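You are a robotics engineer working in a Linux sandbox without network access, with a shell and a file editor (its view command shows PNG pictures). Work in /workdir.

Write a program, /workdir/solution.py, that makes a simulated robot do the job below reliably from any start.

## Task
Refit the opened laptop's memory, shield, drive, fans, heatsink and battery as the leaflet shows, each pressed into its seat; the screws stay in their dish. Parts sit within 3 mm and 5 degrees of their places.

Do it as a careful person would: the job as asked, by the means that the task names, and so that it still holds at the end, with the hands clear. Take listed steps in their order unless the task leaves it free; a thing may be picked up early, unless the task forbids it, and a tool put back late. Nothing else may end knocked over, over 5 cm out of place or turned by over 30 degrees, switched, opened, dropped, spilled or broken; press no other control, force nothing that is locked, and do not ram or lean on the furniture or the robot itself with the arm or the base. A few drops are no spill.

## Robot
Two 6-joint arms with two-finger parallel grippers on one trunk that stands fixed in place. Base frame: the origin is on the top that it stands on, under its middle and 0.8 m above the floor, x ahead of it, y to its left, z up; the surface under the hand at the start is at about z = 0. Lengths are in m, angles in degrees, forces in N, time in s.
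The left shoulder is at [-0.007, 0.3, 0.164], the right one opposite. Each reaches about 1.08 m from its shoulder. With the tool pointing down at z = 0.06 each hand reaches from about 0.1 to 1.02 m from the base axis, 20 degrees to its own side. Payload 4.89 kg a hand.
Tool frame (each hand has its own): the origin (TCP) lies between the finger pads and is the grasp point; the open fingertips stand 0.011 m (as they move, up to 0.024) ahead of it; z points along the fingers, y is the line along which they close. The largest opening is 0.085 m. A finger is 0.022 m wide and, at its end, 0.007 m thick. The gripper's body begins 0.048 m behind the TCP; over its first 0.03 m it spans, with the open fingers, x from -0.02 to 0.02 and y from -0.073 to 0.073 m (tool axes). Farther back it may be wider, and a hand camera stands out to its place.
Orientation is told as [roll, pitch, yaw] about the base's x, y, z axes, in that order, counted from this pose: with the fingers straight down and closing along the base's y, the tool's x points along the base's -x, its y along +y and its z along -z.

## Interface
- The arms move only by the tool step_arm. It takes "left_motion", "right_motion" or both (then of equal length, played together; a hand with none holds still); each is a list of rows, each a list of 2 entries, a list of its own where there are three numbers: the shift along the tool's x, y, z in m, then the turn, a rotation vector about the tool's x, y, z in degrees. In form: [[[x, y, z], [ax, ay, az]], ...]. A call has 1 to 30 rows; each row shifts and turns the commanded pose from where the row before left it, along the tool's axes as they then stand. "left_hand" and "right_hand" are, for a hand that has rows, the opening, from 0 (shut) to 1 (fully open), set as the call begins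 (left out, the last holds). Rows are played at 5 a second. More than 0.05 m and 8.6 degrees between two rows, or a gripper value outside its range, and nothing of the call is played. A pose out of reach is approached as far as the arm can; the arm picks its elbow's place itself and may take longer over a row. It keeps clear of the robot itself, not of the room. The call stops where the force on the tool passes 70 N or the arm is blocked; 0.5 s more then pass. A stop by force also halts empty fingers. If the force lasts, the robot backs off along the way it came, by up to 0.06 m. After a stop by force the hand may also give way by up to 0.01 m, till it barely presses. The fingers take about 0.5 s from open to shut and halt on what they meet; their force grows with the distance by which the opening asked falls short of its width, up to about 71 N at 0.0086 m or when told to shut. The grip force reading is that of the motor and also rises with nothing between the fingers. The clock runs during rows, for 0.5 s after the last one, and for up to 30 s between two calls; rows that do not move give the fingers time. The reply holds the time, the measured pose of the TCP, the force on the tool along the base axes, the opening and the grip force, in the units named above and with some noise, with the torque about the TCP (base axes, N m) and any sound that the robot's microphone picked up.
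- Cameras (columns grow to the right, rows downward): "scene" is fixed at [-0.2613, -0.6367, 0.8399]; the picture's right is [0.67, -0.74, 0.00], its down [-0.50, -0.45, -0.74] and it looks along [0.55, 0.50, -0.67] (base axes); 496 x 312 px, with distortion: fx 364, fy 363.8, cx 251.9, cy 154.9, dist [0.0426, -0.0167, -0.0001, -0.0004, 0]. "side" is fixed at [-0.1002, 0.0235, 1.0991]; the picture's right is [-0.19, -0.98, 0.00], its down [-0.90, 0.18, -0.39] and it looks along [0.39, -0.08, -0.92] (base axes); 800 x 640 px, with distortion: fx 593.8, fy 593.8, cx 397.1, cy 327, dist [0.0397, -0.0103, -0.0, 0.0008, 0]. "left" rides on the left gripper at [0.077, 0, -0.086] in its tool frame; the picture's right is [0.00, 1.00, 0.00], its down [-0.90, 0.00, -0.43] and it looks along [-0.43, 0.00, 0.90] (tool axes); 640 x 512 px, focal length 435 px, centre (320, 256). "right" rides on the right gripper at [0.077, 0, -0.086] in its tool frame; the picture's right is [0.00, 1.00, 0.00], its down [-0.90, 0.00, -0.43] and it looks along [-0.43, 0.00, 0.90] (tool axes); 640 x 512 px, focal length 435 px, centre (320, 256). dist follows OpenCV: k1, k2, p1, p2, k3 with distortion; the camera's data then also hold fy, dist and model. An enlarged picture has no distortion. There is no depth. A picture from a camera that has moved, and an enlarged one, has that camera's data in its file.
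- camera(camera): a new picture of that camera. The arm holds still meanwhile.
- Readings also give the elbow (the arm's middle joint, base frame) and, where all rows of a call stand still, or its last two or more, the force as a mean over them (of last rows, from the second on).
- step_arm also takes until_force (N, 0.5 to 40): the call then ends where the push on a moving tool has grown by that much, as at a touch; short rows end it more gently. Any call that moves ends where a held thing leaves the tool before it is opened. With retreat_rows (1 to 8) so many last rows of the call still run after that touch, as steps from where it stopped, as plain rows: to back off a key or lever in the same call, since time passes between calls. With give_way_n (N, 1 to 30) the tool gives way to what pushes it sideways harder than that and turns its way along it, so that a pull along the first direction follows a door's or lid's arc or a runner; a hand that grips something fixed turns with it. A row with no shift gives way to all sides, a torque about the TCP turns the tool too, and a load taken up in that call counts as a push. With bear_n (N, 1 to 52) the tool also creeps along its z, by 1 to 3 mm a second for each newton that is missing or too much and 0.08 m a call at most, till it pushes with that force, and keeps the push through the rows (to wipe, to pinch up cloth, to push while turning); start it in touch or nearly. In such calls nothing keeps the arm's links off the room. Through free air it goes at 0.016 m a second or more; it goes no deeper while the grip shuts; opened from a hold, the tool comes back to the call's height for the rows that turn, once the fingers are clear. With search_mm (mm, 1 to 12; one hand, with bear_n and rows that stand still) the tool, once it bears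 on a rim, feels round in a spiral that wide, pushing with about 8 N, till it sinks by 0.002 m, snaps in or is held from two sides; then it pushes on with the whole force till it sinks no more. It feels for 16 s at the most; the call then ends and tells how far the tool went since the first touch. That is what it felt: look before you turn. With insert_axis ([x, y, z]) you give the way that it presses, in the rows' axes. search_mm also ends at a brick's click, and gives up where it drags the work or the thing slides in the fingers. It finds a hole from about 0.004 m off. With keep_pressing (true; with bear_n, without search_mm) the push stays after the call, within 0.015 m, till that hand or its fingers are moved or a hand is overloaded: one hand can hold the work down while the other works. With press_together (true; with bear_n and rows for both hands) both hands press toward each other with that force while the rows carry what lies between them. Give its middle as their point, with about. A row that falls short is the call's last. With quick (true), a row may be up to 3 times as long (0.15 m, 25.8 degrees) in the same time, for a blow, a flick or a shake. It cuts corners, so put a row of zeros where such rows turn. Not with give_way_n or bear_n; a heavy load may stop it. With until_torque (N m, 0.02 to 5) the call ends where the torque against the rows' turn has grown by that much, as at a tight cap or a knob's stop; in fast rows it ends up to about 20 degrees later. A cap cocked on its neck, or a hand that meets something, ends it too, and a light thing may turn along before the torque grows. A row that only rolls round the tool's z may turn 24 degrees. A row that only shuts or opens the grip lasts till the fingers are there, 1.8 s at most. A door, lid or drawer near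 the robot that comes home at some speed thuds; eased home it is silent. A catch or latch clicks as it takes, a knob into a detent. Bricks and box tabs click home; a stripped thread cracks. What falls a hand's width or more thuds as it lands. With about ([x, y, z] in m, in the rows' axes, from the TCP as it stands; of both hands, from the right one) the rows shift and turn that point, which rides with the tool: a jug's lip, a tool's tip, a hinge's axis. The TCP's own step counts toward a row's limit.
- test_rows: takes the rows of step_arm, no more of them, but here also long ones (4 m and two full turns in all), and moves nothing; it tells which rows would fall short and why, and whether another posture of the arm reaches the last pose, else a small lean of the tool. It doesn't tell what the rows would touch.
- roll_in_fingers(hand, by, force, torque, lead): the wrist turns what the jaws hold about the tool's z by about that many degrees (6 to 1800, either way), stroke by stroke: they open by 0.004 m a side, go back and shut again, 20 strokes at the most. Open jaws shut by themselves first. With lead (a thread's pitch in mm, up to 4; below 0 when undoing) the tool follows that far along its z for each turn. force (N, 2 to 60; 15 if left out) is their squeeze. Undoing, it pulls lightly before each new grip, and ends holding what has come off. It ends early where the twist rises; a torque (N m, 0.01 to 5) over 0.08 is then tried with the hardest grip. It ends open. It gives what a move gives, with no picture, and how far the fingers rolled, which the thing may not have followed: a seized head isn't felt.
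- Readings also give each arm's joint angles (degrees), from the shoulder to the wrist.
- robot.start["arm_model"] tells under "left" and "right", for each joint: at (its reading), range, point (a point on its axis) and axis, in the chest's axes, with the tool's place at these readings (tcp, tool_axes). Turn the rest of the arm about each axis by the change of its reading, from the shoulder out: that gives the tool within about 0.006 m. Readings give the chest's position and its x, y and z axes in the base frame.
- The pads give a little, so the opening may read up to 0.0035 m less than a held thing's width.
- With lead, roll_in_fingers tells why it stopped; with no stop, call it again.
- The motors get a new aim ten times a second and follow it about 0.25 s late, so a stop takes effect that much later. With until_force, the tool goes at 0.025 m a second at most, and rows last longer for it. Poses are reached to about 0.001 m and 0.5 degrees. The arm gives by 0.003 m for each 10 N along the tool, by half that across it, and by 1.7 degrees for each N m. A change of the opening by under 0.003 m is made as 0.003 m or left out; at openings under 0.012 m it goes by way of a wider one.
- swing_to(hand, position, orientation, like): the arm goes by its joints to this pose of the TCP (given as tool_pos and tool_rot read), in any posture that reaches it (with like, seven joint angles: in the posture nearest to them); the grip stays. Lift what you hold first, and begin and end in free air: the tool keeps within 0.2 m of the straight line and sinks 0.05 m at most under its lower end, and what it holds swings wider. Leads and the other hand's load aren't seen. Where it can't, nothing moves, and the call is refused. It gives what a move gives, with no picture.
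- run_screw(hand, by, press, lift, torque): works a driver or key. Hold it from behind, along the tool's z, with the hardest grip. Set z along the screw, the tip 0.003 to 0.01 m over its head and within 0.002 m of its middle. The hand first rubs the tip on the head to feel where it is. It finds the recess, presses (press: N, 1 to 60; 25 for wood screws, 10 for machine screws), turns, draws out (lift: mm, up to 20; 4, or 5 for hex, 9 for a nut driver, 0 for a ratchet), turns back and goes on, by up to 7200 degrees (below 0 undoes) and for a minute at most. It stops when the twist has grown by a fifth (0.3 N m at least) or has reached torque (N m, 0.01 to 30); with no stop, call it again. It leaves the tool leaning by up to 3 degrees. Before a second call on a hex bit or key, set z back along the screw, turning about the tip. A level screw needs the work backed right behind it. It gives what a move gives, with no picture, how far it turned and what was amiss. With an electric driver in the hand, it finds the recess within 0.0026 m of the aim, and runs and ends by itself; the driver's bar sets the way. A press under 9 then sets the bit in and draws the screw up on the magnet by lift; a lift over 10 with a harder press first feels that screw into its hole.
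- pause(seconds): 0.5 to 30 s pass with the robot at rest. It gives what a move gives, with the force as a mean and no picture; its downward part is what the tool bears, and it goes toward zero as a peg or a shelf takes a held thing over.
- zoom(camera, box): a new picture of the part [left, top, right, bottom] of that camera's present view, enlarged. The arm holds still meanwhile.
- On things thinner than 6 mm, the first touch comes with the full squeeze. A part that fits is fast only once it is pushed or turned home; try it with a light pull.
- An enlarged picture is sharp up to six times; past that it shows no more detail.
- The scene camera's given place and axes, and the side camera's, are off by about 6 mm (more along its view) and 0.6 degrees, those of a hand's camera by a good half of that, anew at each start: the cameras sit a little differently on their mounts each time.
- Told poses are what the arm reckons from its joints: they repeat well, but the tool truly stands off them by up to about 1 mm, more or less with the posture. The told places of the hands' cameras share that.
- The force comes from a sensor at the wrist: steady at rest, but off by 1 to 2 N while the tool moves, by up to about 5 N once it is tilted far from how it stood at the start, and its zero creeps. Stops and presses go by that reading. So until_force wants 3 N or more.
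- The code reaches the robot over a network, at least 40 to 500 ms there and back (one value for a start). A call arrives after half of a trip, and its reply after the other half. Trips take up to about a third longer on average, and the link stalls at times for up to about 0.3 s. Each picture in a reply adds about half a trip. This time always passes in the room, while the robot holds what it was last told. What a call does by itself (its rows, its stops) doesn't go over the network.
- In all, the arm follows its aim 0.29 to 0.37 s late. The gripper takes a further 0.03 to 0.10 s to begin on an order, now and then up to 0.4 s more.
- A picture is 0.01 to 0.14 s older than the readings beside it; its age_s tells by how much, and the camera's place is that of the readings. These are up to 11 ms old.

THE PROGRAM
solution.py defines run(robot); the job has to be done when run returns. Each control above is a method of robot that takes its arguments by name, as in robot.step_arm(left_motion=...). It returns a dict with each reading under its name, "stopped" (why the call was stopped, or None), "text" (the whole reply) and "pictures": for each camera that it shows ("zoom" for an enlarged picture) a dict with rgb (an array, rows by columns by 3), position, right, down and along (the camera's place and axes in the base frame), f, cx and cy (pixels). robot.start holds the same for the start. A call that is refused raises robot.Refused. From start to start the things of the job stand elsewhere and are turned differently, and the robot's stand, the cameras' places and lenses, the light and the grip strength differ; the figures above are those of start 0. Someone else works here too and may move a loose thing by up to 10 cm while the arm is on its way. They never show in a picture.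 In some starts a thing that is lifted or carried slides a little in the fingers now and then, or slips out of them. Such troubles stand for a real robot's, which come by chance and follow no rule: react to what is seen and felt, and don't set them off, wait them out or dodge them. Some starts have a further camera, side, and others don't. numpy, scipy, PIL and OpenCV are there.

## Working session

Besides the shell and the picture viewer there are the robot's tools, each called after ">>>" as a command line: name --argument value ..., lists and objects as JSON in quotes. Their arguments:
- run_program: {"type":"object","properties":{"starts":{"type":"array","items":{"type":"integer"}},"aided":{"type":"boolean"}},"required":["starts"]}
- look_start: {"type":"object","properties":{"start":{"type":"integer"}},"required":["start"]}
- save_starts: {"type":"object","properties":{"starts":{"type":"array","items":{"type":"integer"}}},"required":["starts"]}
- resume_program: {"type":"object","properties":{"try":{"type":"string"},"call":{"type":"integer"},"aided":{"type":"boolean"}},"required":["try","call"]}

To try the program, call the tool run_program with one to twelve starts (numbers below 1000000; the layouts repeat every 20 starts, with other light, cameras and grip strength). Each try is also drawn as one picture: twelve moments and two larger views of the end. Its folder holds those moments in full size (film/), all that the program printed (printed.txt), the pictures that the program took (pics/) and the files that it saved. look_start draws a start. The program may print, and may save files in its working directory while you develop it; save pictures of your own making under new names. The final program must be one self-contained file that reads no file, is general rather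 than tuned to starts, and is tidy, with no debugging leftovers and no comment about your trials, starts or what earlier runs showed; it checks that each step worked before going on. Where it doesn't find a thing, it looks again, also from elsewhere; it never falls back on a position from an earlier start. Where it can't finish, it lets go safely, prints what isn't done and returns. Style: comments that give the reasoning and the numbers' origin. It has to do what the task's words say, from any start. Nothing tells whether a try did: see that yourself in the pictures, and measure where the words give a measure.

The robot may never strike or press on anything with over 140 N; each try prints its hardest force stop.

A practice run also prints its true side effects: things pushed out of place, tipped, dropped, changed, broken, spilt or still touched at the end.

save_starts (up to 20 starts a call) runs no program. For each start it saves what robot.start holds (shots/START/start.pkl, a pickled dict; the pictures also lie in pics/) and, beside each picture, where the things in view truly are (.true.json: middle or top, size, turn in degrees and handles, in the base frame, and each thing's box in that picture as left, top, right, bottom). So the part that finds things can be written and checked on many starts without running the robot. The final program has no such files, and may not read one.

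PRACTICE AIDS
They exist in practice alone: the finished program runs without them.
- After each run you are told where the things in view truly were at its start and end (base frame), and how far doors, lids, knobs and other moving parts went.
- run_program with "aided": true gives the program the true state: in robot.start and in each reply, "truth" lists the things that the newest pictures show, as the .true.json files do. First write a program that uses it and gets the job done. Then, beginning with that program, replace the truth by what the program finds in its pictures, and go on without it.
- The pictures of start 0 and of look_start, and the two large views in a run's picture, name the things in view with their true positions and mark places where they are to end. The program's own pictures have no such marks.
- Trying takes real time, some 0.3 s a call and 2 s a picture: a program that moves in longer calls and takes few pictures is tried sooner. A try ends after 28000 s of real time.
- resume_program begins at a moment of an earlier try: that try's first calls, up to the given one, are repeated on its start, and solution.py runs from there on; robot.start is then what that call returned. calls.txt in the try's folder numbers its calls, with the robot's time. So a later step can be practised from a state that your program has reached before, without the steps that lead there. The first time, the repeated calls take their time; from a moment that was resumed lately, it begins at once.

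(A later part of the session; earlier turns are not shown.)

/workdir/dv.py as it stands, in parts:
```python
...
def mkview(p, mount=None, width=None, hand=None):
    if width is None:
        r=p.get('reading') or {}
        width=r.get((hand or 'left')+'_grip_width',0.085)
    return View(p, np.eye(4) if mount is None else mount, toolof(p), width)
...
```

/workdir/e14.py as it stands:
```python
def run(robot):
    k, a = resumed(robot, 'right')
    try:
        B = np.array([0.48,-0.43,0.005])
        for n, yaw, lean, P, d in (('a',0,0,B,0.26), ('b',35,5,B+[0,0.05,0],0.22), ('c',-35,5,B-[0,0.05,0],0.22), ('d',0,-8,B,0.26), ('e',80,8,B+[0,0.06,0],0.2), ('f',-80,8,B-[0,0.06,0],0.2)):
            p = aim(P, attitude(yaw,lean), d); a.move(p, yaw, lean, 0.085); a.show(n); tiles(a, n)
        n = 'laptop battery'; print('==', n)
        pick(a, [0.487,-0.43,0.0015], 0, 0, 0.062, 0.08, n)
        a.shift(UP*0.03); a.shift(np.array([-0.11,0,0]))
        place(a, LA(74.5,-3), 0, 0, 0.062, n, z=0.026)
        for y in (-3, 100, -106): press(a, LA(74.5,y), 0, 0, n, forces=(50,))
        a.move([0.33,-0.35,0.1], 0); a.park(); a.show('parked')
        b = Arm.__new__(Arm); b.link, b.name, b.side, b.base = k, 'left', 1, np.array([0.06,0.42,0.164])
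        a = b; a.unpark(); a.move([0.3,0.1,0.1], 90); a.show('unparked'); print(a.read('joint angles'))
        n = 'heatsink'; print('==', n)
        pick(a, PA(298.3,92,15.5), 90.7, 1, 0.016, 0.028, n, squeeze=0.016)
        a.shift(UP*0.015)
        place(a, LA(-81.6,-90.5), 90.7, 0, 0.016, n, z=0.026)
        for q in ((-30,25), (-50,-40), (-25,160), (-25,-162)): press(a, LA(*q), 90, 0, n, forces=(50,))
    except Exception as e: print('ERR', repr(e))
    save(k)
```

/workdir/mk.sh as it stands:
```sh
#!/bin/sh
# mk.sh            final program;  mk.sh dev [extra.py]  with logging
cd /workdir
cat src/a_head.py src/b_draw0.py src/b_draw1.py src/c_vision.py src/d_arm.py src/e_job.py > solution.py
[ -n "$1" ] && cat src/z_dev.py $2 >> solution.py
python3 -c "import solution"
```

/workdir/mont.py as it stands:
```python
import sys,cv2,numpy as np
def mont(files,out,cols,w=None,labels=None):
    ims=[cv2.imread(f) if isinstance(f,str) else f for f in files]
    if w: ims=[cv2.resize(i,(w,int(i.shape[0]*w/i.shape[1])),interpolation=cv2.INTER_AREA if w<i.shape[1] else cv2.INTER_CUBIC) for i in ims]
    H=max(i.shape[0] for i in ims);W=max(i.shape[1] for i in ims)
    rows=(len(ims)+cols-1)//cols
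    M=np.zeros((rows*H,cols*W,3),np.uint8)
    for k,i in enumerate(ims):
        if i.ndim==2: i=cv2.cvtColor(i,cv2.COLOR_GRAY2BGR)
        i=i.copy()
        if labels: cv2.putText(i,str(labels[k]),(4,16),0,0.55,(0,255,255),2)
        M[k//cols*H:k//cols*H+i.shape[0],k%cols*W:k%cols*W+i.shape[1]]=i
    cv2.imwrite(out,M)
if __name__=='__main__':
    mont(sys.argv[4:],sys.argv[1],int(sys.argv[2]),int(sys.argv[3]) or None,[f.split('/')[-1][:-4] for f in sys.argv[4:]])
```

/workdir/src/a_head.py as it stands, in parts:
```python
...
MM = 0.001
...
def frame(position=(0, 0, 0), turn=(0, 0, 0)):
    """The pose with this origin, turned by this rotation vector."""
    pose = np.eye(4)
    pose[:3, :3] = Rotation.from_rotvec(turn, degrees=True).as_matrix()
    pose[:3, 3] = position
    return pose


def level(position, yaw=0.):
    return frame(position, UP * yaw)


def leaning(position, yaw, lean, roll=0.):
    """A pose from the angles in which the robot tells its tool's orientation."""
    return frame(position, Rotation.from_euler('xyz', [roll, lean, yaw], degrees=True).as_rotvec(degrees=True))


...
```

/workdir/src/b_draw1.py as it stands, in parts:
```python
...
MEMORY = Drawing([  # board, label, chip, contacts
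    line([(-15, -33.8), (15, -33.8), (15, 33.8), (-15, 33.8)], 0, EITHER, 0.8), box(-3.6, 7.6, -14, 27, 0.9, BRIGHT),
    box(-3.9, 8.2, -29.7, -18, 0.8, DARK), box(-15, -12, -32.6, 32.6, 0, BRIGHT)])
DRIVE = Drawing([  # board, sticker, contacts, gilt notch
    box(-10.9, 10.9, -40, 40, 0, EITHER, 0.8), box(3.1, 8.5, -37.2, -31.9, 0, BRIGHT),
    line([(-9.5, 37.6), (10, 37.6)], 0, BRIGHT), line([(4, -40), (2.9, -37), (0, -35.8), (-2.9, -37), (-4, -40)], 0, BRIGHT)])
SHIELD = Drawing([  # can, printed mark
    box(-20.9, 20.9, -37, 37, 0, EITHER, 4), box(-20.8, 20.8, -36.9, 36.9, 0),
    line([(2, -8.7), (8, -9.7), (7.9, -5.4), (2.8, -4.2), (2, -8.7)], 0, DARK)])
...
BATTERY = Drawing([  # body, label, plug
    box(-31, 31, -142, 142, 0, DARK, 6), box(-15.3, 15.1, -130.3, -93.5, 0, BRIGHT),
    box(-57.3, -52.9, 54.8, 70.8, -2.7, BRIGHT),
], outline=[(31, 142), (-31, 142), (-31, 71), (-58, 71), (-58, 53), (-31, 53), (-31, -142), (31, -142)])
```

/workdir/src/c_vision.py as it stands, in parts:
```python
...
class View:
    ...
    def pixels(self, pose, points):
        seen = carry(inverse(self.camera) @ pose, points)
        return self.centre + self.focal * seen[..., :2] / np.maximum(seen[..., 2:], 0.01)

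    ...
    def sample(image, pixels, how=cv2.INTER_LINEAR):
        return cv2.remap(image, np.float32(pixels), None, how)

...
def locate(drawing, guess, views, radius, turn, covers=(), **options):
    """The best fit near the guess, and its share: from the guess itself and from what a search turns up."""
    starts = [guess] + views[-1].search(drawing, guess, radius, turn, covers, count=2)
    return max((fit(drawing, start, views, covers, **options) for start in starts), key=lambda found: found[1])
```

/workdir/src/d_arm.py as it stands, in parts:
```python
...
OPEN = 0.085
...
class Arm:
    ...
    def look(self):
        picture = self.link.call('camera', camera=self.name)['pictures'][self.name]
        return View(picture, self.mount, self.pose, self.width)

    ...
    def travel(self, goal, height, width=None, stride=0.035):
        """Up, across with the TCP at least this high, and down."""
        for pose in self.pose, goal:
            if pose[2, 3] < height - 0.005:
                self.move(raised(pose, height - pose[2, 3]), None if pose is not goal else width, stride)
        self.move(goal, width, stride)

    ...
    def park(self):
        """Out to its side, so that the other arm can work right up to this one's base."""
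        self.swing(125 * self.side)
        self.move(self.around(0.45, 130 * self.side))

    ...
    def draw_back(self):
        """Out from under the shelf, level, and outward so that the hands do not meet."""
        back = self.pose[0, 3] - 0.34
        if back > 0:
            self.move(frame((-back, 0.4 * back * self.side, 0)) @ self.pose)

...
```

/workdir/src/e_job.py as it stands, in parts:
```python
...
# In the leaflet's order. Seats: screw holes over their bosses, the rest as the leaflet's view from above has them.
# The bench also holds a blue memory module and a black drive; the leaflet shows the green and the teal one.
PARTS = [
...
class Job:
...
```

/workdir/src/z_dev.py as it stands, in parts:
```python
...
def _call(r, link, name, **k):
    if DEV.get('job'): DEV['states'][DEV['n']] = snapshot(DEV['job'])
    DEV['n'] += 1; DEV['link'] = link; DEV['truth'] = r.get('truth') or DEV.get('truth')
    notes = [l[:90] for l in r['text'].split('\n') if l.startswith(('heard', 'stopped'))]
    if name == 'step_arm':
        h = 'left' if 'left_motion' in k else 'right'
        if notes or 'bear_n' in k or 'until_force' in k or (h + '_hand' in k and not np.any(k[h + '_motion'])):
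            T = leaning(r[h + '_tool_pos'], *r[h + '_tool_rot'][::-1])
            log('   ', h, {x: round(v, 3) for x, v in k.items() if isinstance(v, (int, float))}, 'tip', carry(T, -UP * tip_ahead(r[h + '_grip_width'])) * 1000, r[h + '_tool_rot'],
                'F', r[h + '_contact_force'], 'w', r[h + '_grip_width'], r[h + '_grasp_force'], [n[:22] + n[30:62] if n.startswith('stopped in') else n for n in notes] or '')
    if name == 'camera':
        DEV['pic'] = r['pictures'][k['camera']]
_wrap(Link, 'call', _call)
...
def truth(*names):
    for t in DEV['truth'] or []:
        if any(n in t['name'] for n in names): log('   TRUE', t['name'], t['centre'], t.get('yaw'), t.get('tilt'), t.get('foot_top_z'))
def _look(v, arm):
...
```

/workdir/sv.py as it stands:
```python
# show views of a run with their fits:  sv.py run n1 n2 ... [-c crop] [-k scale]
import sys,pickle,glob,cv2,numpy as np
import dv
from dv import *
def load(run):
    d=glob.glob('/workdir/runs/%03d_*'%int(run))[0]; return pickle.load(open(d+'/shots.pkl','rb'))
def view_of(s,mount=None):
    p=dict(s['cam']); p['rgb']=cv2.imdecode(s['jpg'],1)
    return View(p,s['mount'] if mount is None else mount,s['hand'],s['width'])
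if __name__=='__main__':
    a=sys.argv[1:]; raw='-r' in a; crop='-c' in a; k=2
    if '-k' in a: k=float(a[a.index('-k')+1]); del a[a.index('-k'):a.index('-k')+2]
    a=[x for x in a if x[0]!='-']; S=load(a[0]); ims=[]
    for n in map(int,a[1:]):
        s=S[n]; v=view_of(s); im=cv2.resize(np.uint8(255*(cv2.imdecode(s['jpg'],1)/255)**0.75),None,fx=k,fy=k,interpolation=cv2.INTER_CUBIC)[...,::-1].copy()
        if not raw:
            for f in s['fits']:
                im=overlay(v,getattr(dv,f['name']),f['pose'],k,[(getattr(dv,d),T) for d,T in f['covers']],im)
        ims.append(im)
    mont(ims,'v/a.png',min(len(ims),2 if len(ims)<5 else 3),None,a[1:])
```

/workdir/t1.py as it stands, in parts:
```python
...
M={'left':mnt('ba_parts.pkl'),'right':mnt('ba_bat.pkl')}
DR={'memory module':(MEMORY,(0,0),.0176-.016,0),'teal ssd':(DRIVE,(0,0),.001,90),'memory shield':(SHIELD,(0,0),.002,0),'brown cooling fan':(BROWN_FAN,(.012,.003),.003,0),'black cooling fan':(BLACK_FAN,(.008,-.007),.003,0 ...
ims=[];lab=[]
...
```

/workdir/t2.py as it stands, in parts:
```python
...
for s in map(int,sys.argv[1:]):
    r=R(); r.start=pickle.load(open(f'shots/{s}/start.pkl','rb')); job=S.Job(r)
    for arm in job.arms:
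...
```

```bash
cd /workdir; grep -v '^  File\|^    [~a-z]' runs/030_start4/printed.txt | cut -c1-200
```

```text
115  301.2   locate DRIVE [115] (187.79 -303.18 46.87 | 0.32 -0.00 -0.20) 0.93 moved (-0.11 0.12 0.07 | 0.32 -0.00 -0.10)
115  301.2   locate LAPTOP [115] (298.90 -298.98 -0.12 | 0.05 -0.03 0.04) 0.96 moved (0.05 -0.25 -0.18 | 0.05 -0.03 -0.03)
115  301.2  offset drive (-0.20 0.31 34.24 | 0.27 0.02 -0.24)
117  303.5   locate DRIVE [117] (187.98 -303.36 24.66 | -0.26 -0.05 0.22) 0.87 moved (0.10 0.10 0.20 | -0.08 -0.05 -0.08)
117  303.5   locate LAPTOP [117] (299.01 -298.73 0.23 | 0.11 -0.03 0.09) 0.90 moved (0.11 0.25 0.35 | 0.06 -0.00 0.05)
117  303.5  offset drive (-0.12 -0.01 11.69 | -0.37 -0.03 0.13)
118  306.9     left {'until_force': 3.5} tip [ 185.63 -304.55   14.43] [-0.4, -0.6, -89.7] F [-4.8, -0.8, -0.8] w 0.0221 18.4 ['stopped in row 10 (lef the force on the tool changed b']
119  306.9   locate DRIVE [119] (185.64 -303.63 17.94 | -0.11 0.39 0.06) 0.91 moved (-0.20 0.03 0.08 | 0.14 0.04 -0.06)
119  306.9   locate LAPTOP [119] (298.83 -298.85 0.09 | 0.14 -0.08 0.08) 0.84 moved (-0.18 -0.12 -0.14 | 0.03 -0.05 -0.02)
119  306.9  offset drive (-2.28 -0.19 5.21 | -0.25 0.47 -0.02)
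120  309.8     left {'left_hand': 0.307} tip [ 185.49 -304.55   14.65] [-0.5, -0.6, -89.7] F [0.0, -0.5, -0.9] w 0.026 0.1 
125  317.2   locate DRIVE [123, 125] (185.81 -303.72 15.90 | 0.32 0.87 0.14) 0.88 moved (0.33 -0.09 -2.03 | 0.44 0.38 0.09)
125  317.2   locate LAPTOP [123, 125] (298.95 -298.90 -0.02 | 0.10 -0.04 0.07) 0.95 moved (0.12 -0.05 -0.11 | -0.04 0.04 -0.00)
125  317.2  INSPECT drive (-2.23 -0.25 3.21 | 0.22 0.91 0.07)
132  331.3     left {'until_force': 3.5} tip [ 185.12 -304.2    16.63] [-0.2, 0.0, -90.1] F [0.3, -0.4, 1.3] w 0.0 40.9 ['stopped in row 9 (leftthe force on the tool changed by']
133  333.6     left {'bear_n': 25} tip [ 184.97 -304.28   14.63] [-0.3, -0.2, -90.0] F [-2.4, 4.3, 24.5] w 0.0 40.8 
134  336.0     left {'bear_n': 50} tip [ 184.87 -304.28   14.33] [-0.3, -0.2, -90.0] F [-4.6, 12.4, 50.2] w 0.0 40.3 
140  345.0   locate DRIVE [138, 140] (185.90 -303.29 15.95 | 0.29 1.26 0.00) 0.93 moved (0.09 0.44 0.05 | -0.03 0.38 -0.14)
140  345.0   locate LAPTOP [138, 140] (298.92 -298.77 0.03 | 0.07 -0.03 0.09) 0.94 moved (-0.03 0.12 0.05 | -0.03 0.01 0.02)
140  345.0  INSPECT drive (-2.12 0.09 3.18 | 0.22 1.28 -0.09)
140  345.0 ==== plan shield left [-0.  0.]
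143  350.2   locate SHIELD [143] (170.02 120.62 15.60 | 0.27 -0.17 -0.12) 0.87 moved (0.22 -0.38 -0.40 | 0.27 -0.17 -0.12)
145  352.1   locate SHIELD [143, 145] (169.96 120.52 15.16 | -0.13 -0.30 -0.16) 0.91 moved (-0.06 -0.10 -0.43 | -0.40 -0.13 -0.03)
147  355.5     left {'until_force': 3.5} tip [170.34 121.04  23.99] [0.2, -0.2, 0.0] F [-0.1, 0.0, -0.2] w 0.0853 0.0 
148  358.0     left {'until_force': 3.5} tip [170.74 120.84  15.39] [0.2, -0.2, 0.0] F [-0.3, -0.8, 0.0] w 0.0853 0.1 
149  359.6     left {'left_hand': 0.841} tip [170.75 120.73  11.03] [0.1, -0.2, 0.0] F [-0.4, -0.4, 0.2] w 0.0739 18.1 
152  362.9   locate SHIELD [152] (169.57 121.12 49.84 | 0.20 -1.22 -1.65) 0.80 moved (0.91 0.59 0.57 | 0.23 -0.91 -1.49)
154  368.3   locate SHIELD [154] (222.85 -269.56 49.41 | 0.12 0.61 -0.61) 0.78 moved (-0.64 -0.27 -0.13 | 0.55 0.34 -0.47)
154  368.3   locate LAPTOP [154] (298.70 -298.85 0.09 | 0.03 -0.03 0.06) 0.91 moved (-0.22 -0.07 0.06 | -0.04 -0.00 -0.04)
154  368.3  offset shield (-0.79 -0.51 35.34 | 0.09 0.64 -0.67)
156  370.7   locate SHIELD [156] (224.02 -268.93 26.51 | 0.69 0.22 0.43) 0.86 moved (0.18 0.15 0.01 | 0.65 0.12 0.54)
156  370.7   locate LAPTOP [156] (298.74 -298.76 0.04 | -0.00 -0.03 0.07) 0.86 moved (0.05 0.09 -0.05 | -0.03 0.00 0.01)
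156  370.7  offset shield (0.32 0.01 12.51 | 0.70 0.25 0.36)
157  375.5     left {'until_force': 3.5} tip [ 224.3  -269.61   11.04] [-0.4, 0.8, 2.1] F [-0.5, -0.8, 0.8] w 0.0739 18.4 ['stopped in row 16 (lef the force on the tool changed b']
158  375.5   locate SHIELD [158] (224.24 -269.24 15.65 | 1.18 0.30 0.81) 0.81 moved (0.22 0.08 0.04 | 0.39 0.08 0.28)
158  375.5   locate LAPTOP [158] (298.83 -298.83 0.14 | 0.00 -0.04 0.08) 0.80 moved (0.09 -0.07 0.10 | 0.01 -0.01 0.02)
158  375.5  offset shield (0.46 -0.20 1.55 | 1.18 0.34 0.72)
159  378.0     left {'left_hand': 0.921} tip [ 224.42 -269.6    12.46] [-0.4, 0.8, 2.5] F [-0.2, -0.1, 0.1] w 0.0779 0.0 
164  384.7   locate SHIELD [162, 164] (223.99 -269.16 15.93 | 0.53 0.03 1.83) 0.97 moved (-0.35 0.09 0.28 | -0.66 -0.26 0.63)
164  384.7   locate LAPTOP [162, 164] (298.97 -298.82 -0.00 | 0.04 -0.04 0.09) 0.95 moved (0.14 0.01 -0.14 | 0.04 0.00 0.00)
164  384.7  INSPECT shield (0.07 -0.12 1.96 | 0.48 0.07 1.74)
168  392.7     left {'until_force': 3.5} tip [ 224.56 -269.8    15.33] [0.0, 0.1, 1.6] F [-0.6, -0.2, 0.8] w 0.0 41.1 ['stopped in row 10 (lef the force on the tool changed b']
169  395.1     left {'bear_n': 25} tip [ 224.35 -269.47   13.63] [-0.4, -0.1, 1.6] F [-3.3, 8.5, 24.0] w 0.0 41.2 ['heard: snap']
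170  397.4     left {'bear_n': 50} tip [ 224.25 -269.51   13.43] [-0.5, -0.1, 1.6] F [-6.4, 16.9, 49.8] w 0.0 40.6 
176  405.6   locate SHIELD [174, 176] (224.03 -269.03 14.54 | 0.13 -0.25 1.82) 0.96 moved (0.05 0.12 -1.39 | -0.41 -0.27 -0.01)
176  405.6   locate LAPTOP [174, 176] (298.96 -298.78 0.02 | 0.03 -0.05 0.10) 0.95 moved (-0.01 0.04 0.02 | -0.02 -0.01 0.01)
176  405.6  INSPECT shield (0.14 -0.01 0.57 | 0.10 -0.20 1.72)
176  405.6    TRUE memory shield [0.224, -0.27, 0.012] -88.0 0 [0.01, 0.014]
176  405.6 ==== plan brown fan right [1.2 0. ]
186  433.1   locate LAPTOP [186] (294.04 -299.33 2.54 | -0.00 0.45 0.13) 0.90 moved (-4.92 -0.54 2.53 | -0.03 0.50 0.03)
188  436.9   locate LAPTOP [188] (298.67 -303.67 2.64 | -0.34 0.03 0.11) 0.88 moved (-0.30 -4.89 2.63 | -0.37 0.08 0.01)
190  440.6   locate LAPTOP [190] (304.66 -301.20 2.53 | -0.08 -0.35 0.10) 0.89 moved (5.70 -2.43 2.51 | -0.11 -0.31 -0.00)
190  440.6 calibrated right (4.04 0.19 2.67 | -0.04 0.33 0.09) laptop (299.69 -298.28 0.01 | 0.00 0.00 0.10)
192  445.6   locate BROWN_FAN [192] (203.99 320.38 20.25 | 0.02 0.16 -0.16) 0.85 moved (2.07 -1.65 0.25 | 0.02 0.16 -0.76)
194  447.5   locate BROWN_FAN [192, 194] (203.92 320.47 20.36 | -0.23 0.29 -0.07) 0.88 moved (-0.08 0.09 0.11 | -0.24 0.13 0.09)
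196  451.0     right {'until_force': 3.5} tip [197.4  318.    28.39] [0.0, 0.0, 1.3] F [0.4, -0.9, 0.7] w 0.0813 0.1 
197  453.5     right {'until_force': 3.5} tip [197.3  318.1   20.59] [0.0, 0.0, 1.3] F [0.9, -0.5, 0.2] w 0.0813 0.1 
198  455.3     right {'right_hand': 0.782} tip [197.3  318.    16.25] [0.0, 0.0, 1.3] F [0.8, -0.5, 0.6] w 0.0693 18.8 
201  458.6   locate BROWN_FAN [201] (203.99 321.61 54.01 | 0.43 0.20 -0.37) 0.74 moved (0.18 1.44 -0.24 | 0.66 -0.08 -0.30)
202  461.3     right {} tip [222.47 156.79  48.64] [0.3, 0.1, 1.3] F [1.1, -0.7, -0.4] w 0.0655 0.0 ['stopped in row 9 (righ the held thing left the tool; t']
Traceback (most recent call last):
<run_path>.Trouble: the right hand did not arrive (stopped in row 9 (right hand): the held thing left the tool; the commanded pose is now the measured one)

202  461.3 END real 206 s cpu 10 ['snap']
```

```bash
cd /workdir; python3 sv.py 30 152 156 -k 1.5; cp v/a.png v/b.png; python3 sv.py 25 88 90 -r -k 1.3
```

```text
(no output)
```

View /workdir/v/b.png

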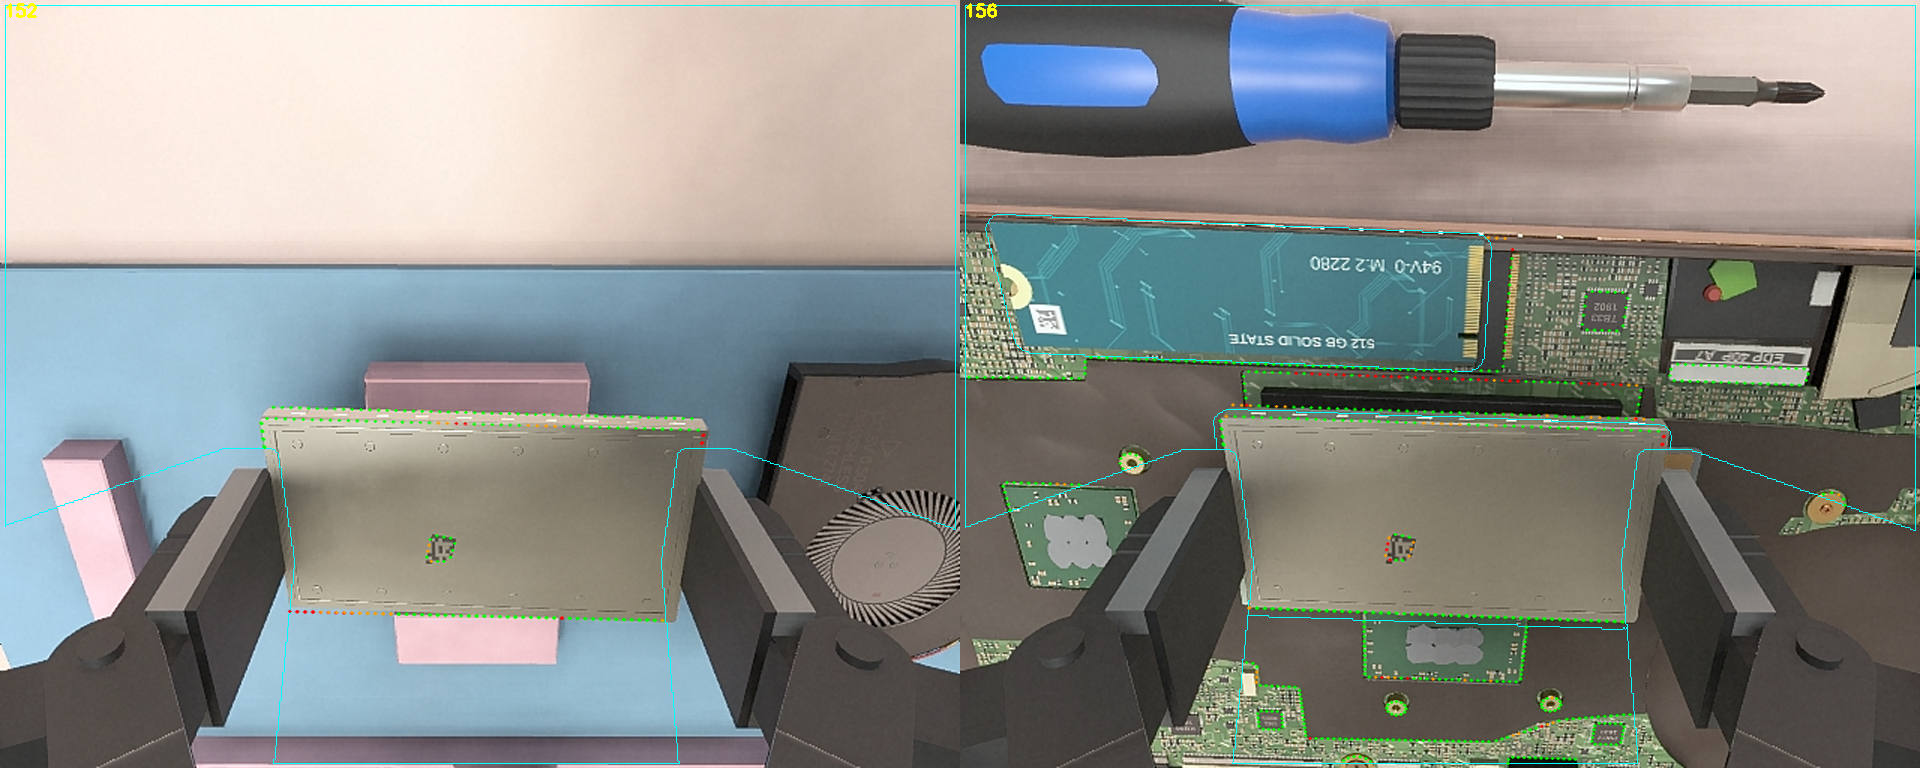

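View /workdir/v/a.png

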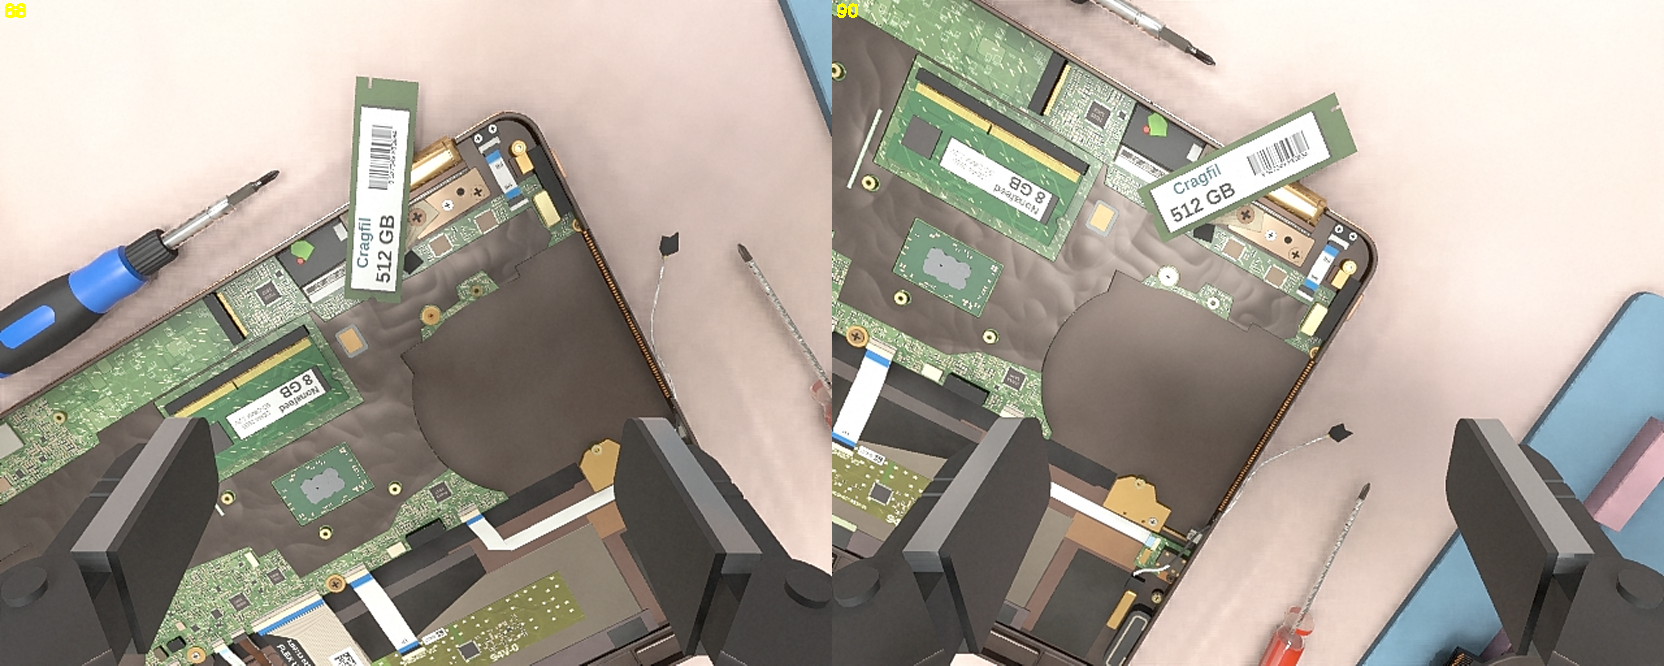

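```bash
cd /workdir; cat > t3.py <<'EOF'
from dv import *
import json
def patch(v,pose,x0,x1,y0,y1):
    g=np.stack(np.broadcast_arrays(np.linspace(x0,x1,7)[None],np.linspace(y0,y1,7)[:,None],0.),-1)*MM
    return v.sample(v.rgb,v.pixels(pose,g)).reshape(-1,3)
for s in range(20):
    st=pickle.load(open(f'shots/{s}/start.pkl','rb'))
    for h in ('left','right'):
        v=mkview(st['pictures'][h]); T={t['name']:t for t in json.load(open(f'shots/{s}/pics/000_{h}.true.json'))['things']}
        out=''
        for nm,d,dy in (('memory module',MEMORY,90),('teal ssd',DRIVE,90),('memory shield',SHIELD,90),('laptop battery',BATTERY,90)):
            if nm not in T: continue
            t=T[nm]; g=level((*t['centre'][:2],t['foot_top_z'][1]-0.001),t['yaw']+dy)
            if d is BATTERY: g=g@frame((0.013,0,0))
            p,sh=locate(d,g,[v],0.012,4,play=(0.004,1.5),whole=0.8)
            if sh<0.6: out+=' %s %.2f'%(nm[:8],sh); continue
            m=lambda *a: np.median(patch(v,p,*a),0)
            if d is MEMORY: c=m(-10,-6,-25,25); out+=' | mem %.2f g/r %.2f g/b %.2f lab %.1f'%(sh,c[1]/c[0],c[1]/c[2],m(-2,6,-10,24).mean()/c.mean())
            if d is DRIVE: c=m(-4,4,-25,25); k=m(-8,8,38.5,39); out+=' | drv %.2f g/r %.2f g/b %.2f gold r/b %.2f'%(sh,c[1]/c[0],c[1]/c[2],k[0]/k[2])
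            if d is SHIELD: a=patch(v,p,-16,-2,-30,30).mean(1); out+=' | sh %.2f %3.0f plain %.2f mark %.2f'%(sh,a.mean(),a.std()/a.mean(),m(3,7,-8.5,-5.5).mean()/m(3,7,-17,-13).mean())
            if d is BATTERY: out+=' | bat %.2f body %3.0f label %.1f'%(sh,m(-25,25,-85,-50).mean(),m(-12,12,-127,-97).mean()/m(-25,25,-85,-50).mean())
        if out: print(s,h[0],out)
EOF
python3 t3.py
```

```text
0 l  memory m 0.00 teal ssd 0.00 memory s 0.00 laptop b 0.00
0 r  memory m 0.00 teal ssd 0.00 memory s 0.00 laptop b 0.45
1 l  memory m 0.00 teal ssd 0.00 memory s 0.00 laptop b 0.00
1 r  memory m 0.00 teal ssd 0.00 memory s 0.00 | bat 0.99 body  59 label 3.9
2 l  memory m 0.20 teal ssd 0.00 memory s 0.00 laptop b 0.00
2 r  memory m 0.00 teal ssd 0.00 memory s 0.00 | bat 0.99 body  63 label 3.6
3 l  memory m 0.00 teal ssd 0.00 memory s 0.00 laptop b 0.00
3 r  memory m 0.00 teal ssd 0.00 memory s 0.00 | bat 0.99 body  63 label 4.0
4 l  memory m 0.00 teal ssd 0.00 memory s 0.00 laptop b 0.00
4 r  memory m 0.00 teal ssd 0.00 memory s 0.00 | bat 0.99 body  46 label 4.4
5 l  memory m 0.00 teal ssd 0.00 memory s 0.00 laptop b 0.00
5 r  memory m 0.00 teal ssd 0.00 memory s 0.00 | bat 0.74 body  67 label 3.2
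6 l  memory m 0.00 teal ssd 0.00 memory s 0.00 laptop b 0.00
6 r  memory m 0.00 teal ssd 0.00 memory s 0.00 | bat 0.98 body  49 label 4.7
7 l  memory m 0.00 teal ssd 0.00 memory s 0.00 laptop b 0.06
7 r  memory m 0.00 teal ssd 0.00 memory s 0.00 laptop b 0.45
8 l  memory m 0.00 teal ssd 0.00 memory s 0.00 laptop b 0.00
8 r  memory m 0.00 teal ssd 0.00 memory s 0.00 | bat 0.98 body  52 label 3.9
9 l  memory m 0.00 teal ssd 0.00 memory s 0.00 laptop b 0.00
9 r  memory m 0.00 teal ssd 0.00 memory s 0.00 | bat 0.99 body  42 label 4.5
10 l  memory m 0.00 teal ssd 0.00 memory s 0.00 laptop b 0.00
10 r  memory m 0.00 teal ssd 0.00 memory s 0.00 | bat 0.99 body  54 label 4.5
11 l  memory m 0.00 teal ssd 0.00 memory s 0.00 laptop b 0.00
11 r  memory m 0.00 teal ssd 0.00 memory s 0.00 laptop b 0.35
12 l  memory m 0.00 teal ssd 0.00 memory s 0.00 laptop b 0.00
12 r  memory m 0.00 teal ssd 0.00 memory s 0.00 | bat 0.98 body  50 label 4.5
13 l  memory m 0.00 teal ssd 0.00 memory s 0.00 laptop b 0.00
13 r  memory m 0.00 teal ssd 0.00 memory s 0.00 | bat 0.99 body  56 label 4.1
14 l  memory m 0.00 teal ssd 0.00 memory s 0.00 laptop b 0.00
14 r  memory m 0.00 teal ssd 0.00 memory s 0.00 | bat 0.96 body  48 label 4.6
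15 l  memory m 0.00 teal ssd 0.00 memory s 0.00 laptop b 0.00
15 r  memory m 0.00 teal ssd 0.00 memory s 0.00 | bat 0.99 body  42 label 4.2
16 l  memory m 0.00 teal ssd 0.00 memory s 0.00 laptop b 0.00
16 r  memory m 0.00 teal ssd 0.00 memory s 0.00 | bat 0.94 body  57 label 4.0
17 l  memory m 0.00 teal ssd 0.00 memory s 0.00 laptop b 0.00
17 r  memory m 0.00 teal ssd 0.00 memory s 0.00 | bat 0.99 body  60 label 4.1
18 l  memory m 0.11 teal ssd 0.00 memory s 0.00 laptop b 0.00
18 r  memory m 0.00 teal ssd 0.00 memory s 0.00 | bat 0.96 body  53 label 4.1
19 l  memory m 0.00 teal ssd 0.00 memory s 0.00 laptop b 0.00
19 r  memory m 0.00 teal ssd 0.00 memory s 0.00 | bat 0.99 body  44 label 4.8
```

```bash
cd /workdir; cat > extra.py <<'EOF'

def dev_run(robot):
    job = Job(robot)
    for arm in job.arms: arm.draw_back()
    right, left = job.arms
    right.travel(leaning((0.3, -0.8, 0.3), 0, 12), 0.12, OPEN); right.look()
    right.park()
    for y in (-0.35, -0.05, 0.2, 0.5, 0.8):
        left.travel(leaning((0.3, y, 0.3), 0, 12), 0.12, OPEN); left.look()
EOF
./mk.sh dev extra.py
```

```text
(no output)
```

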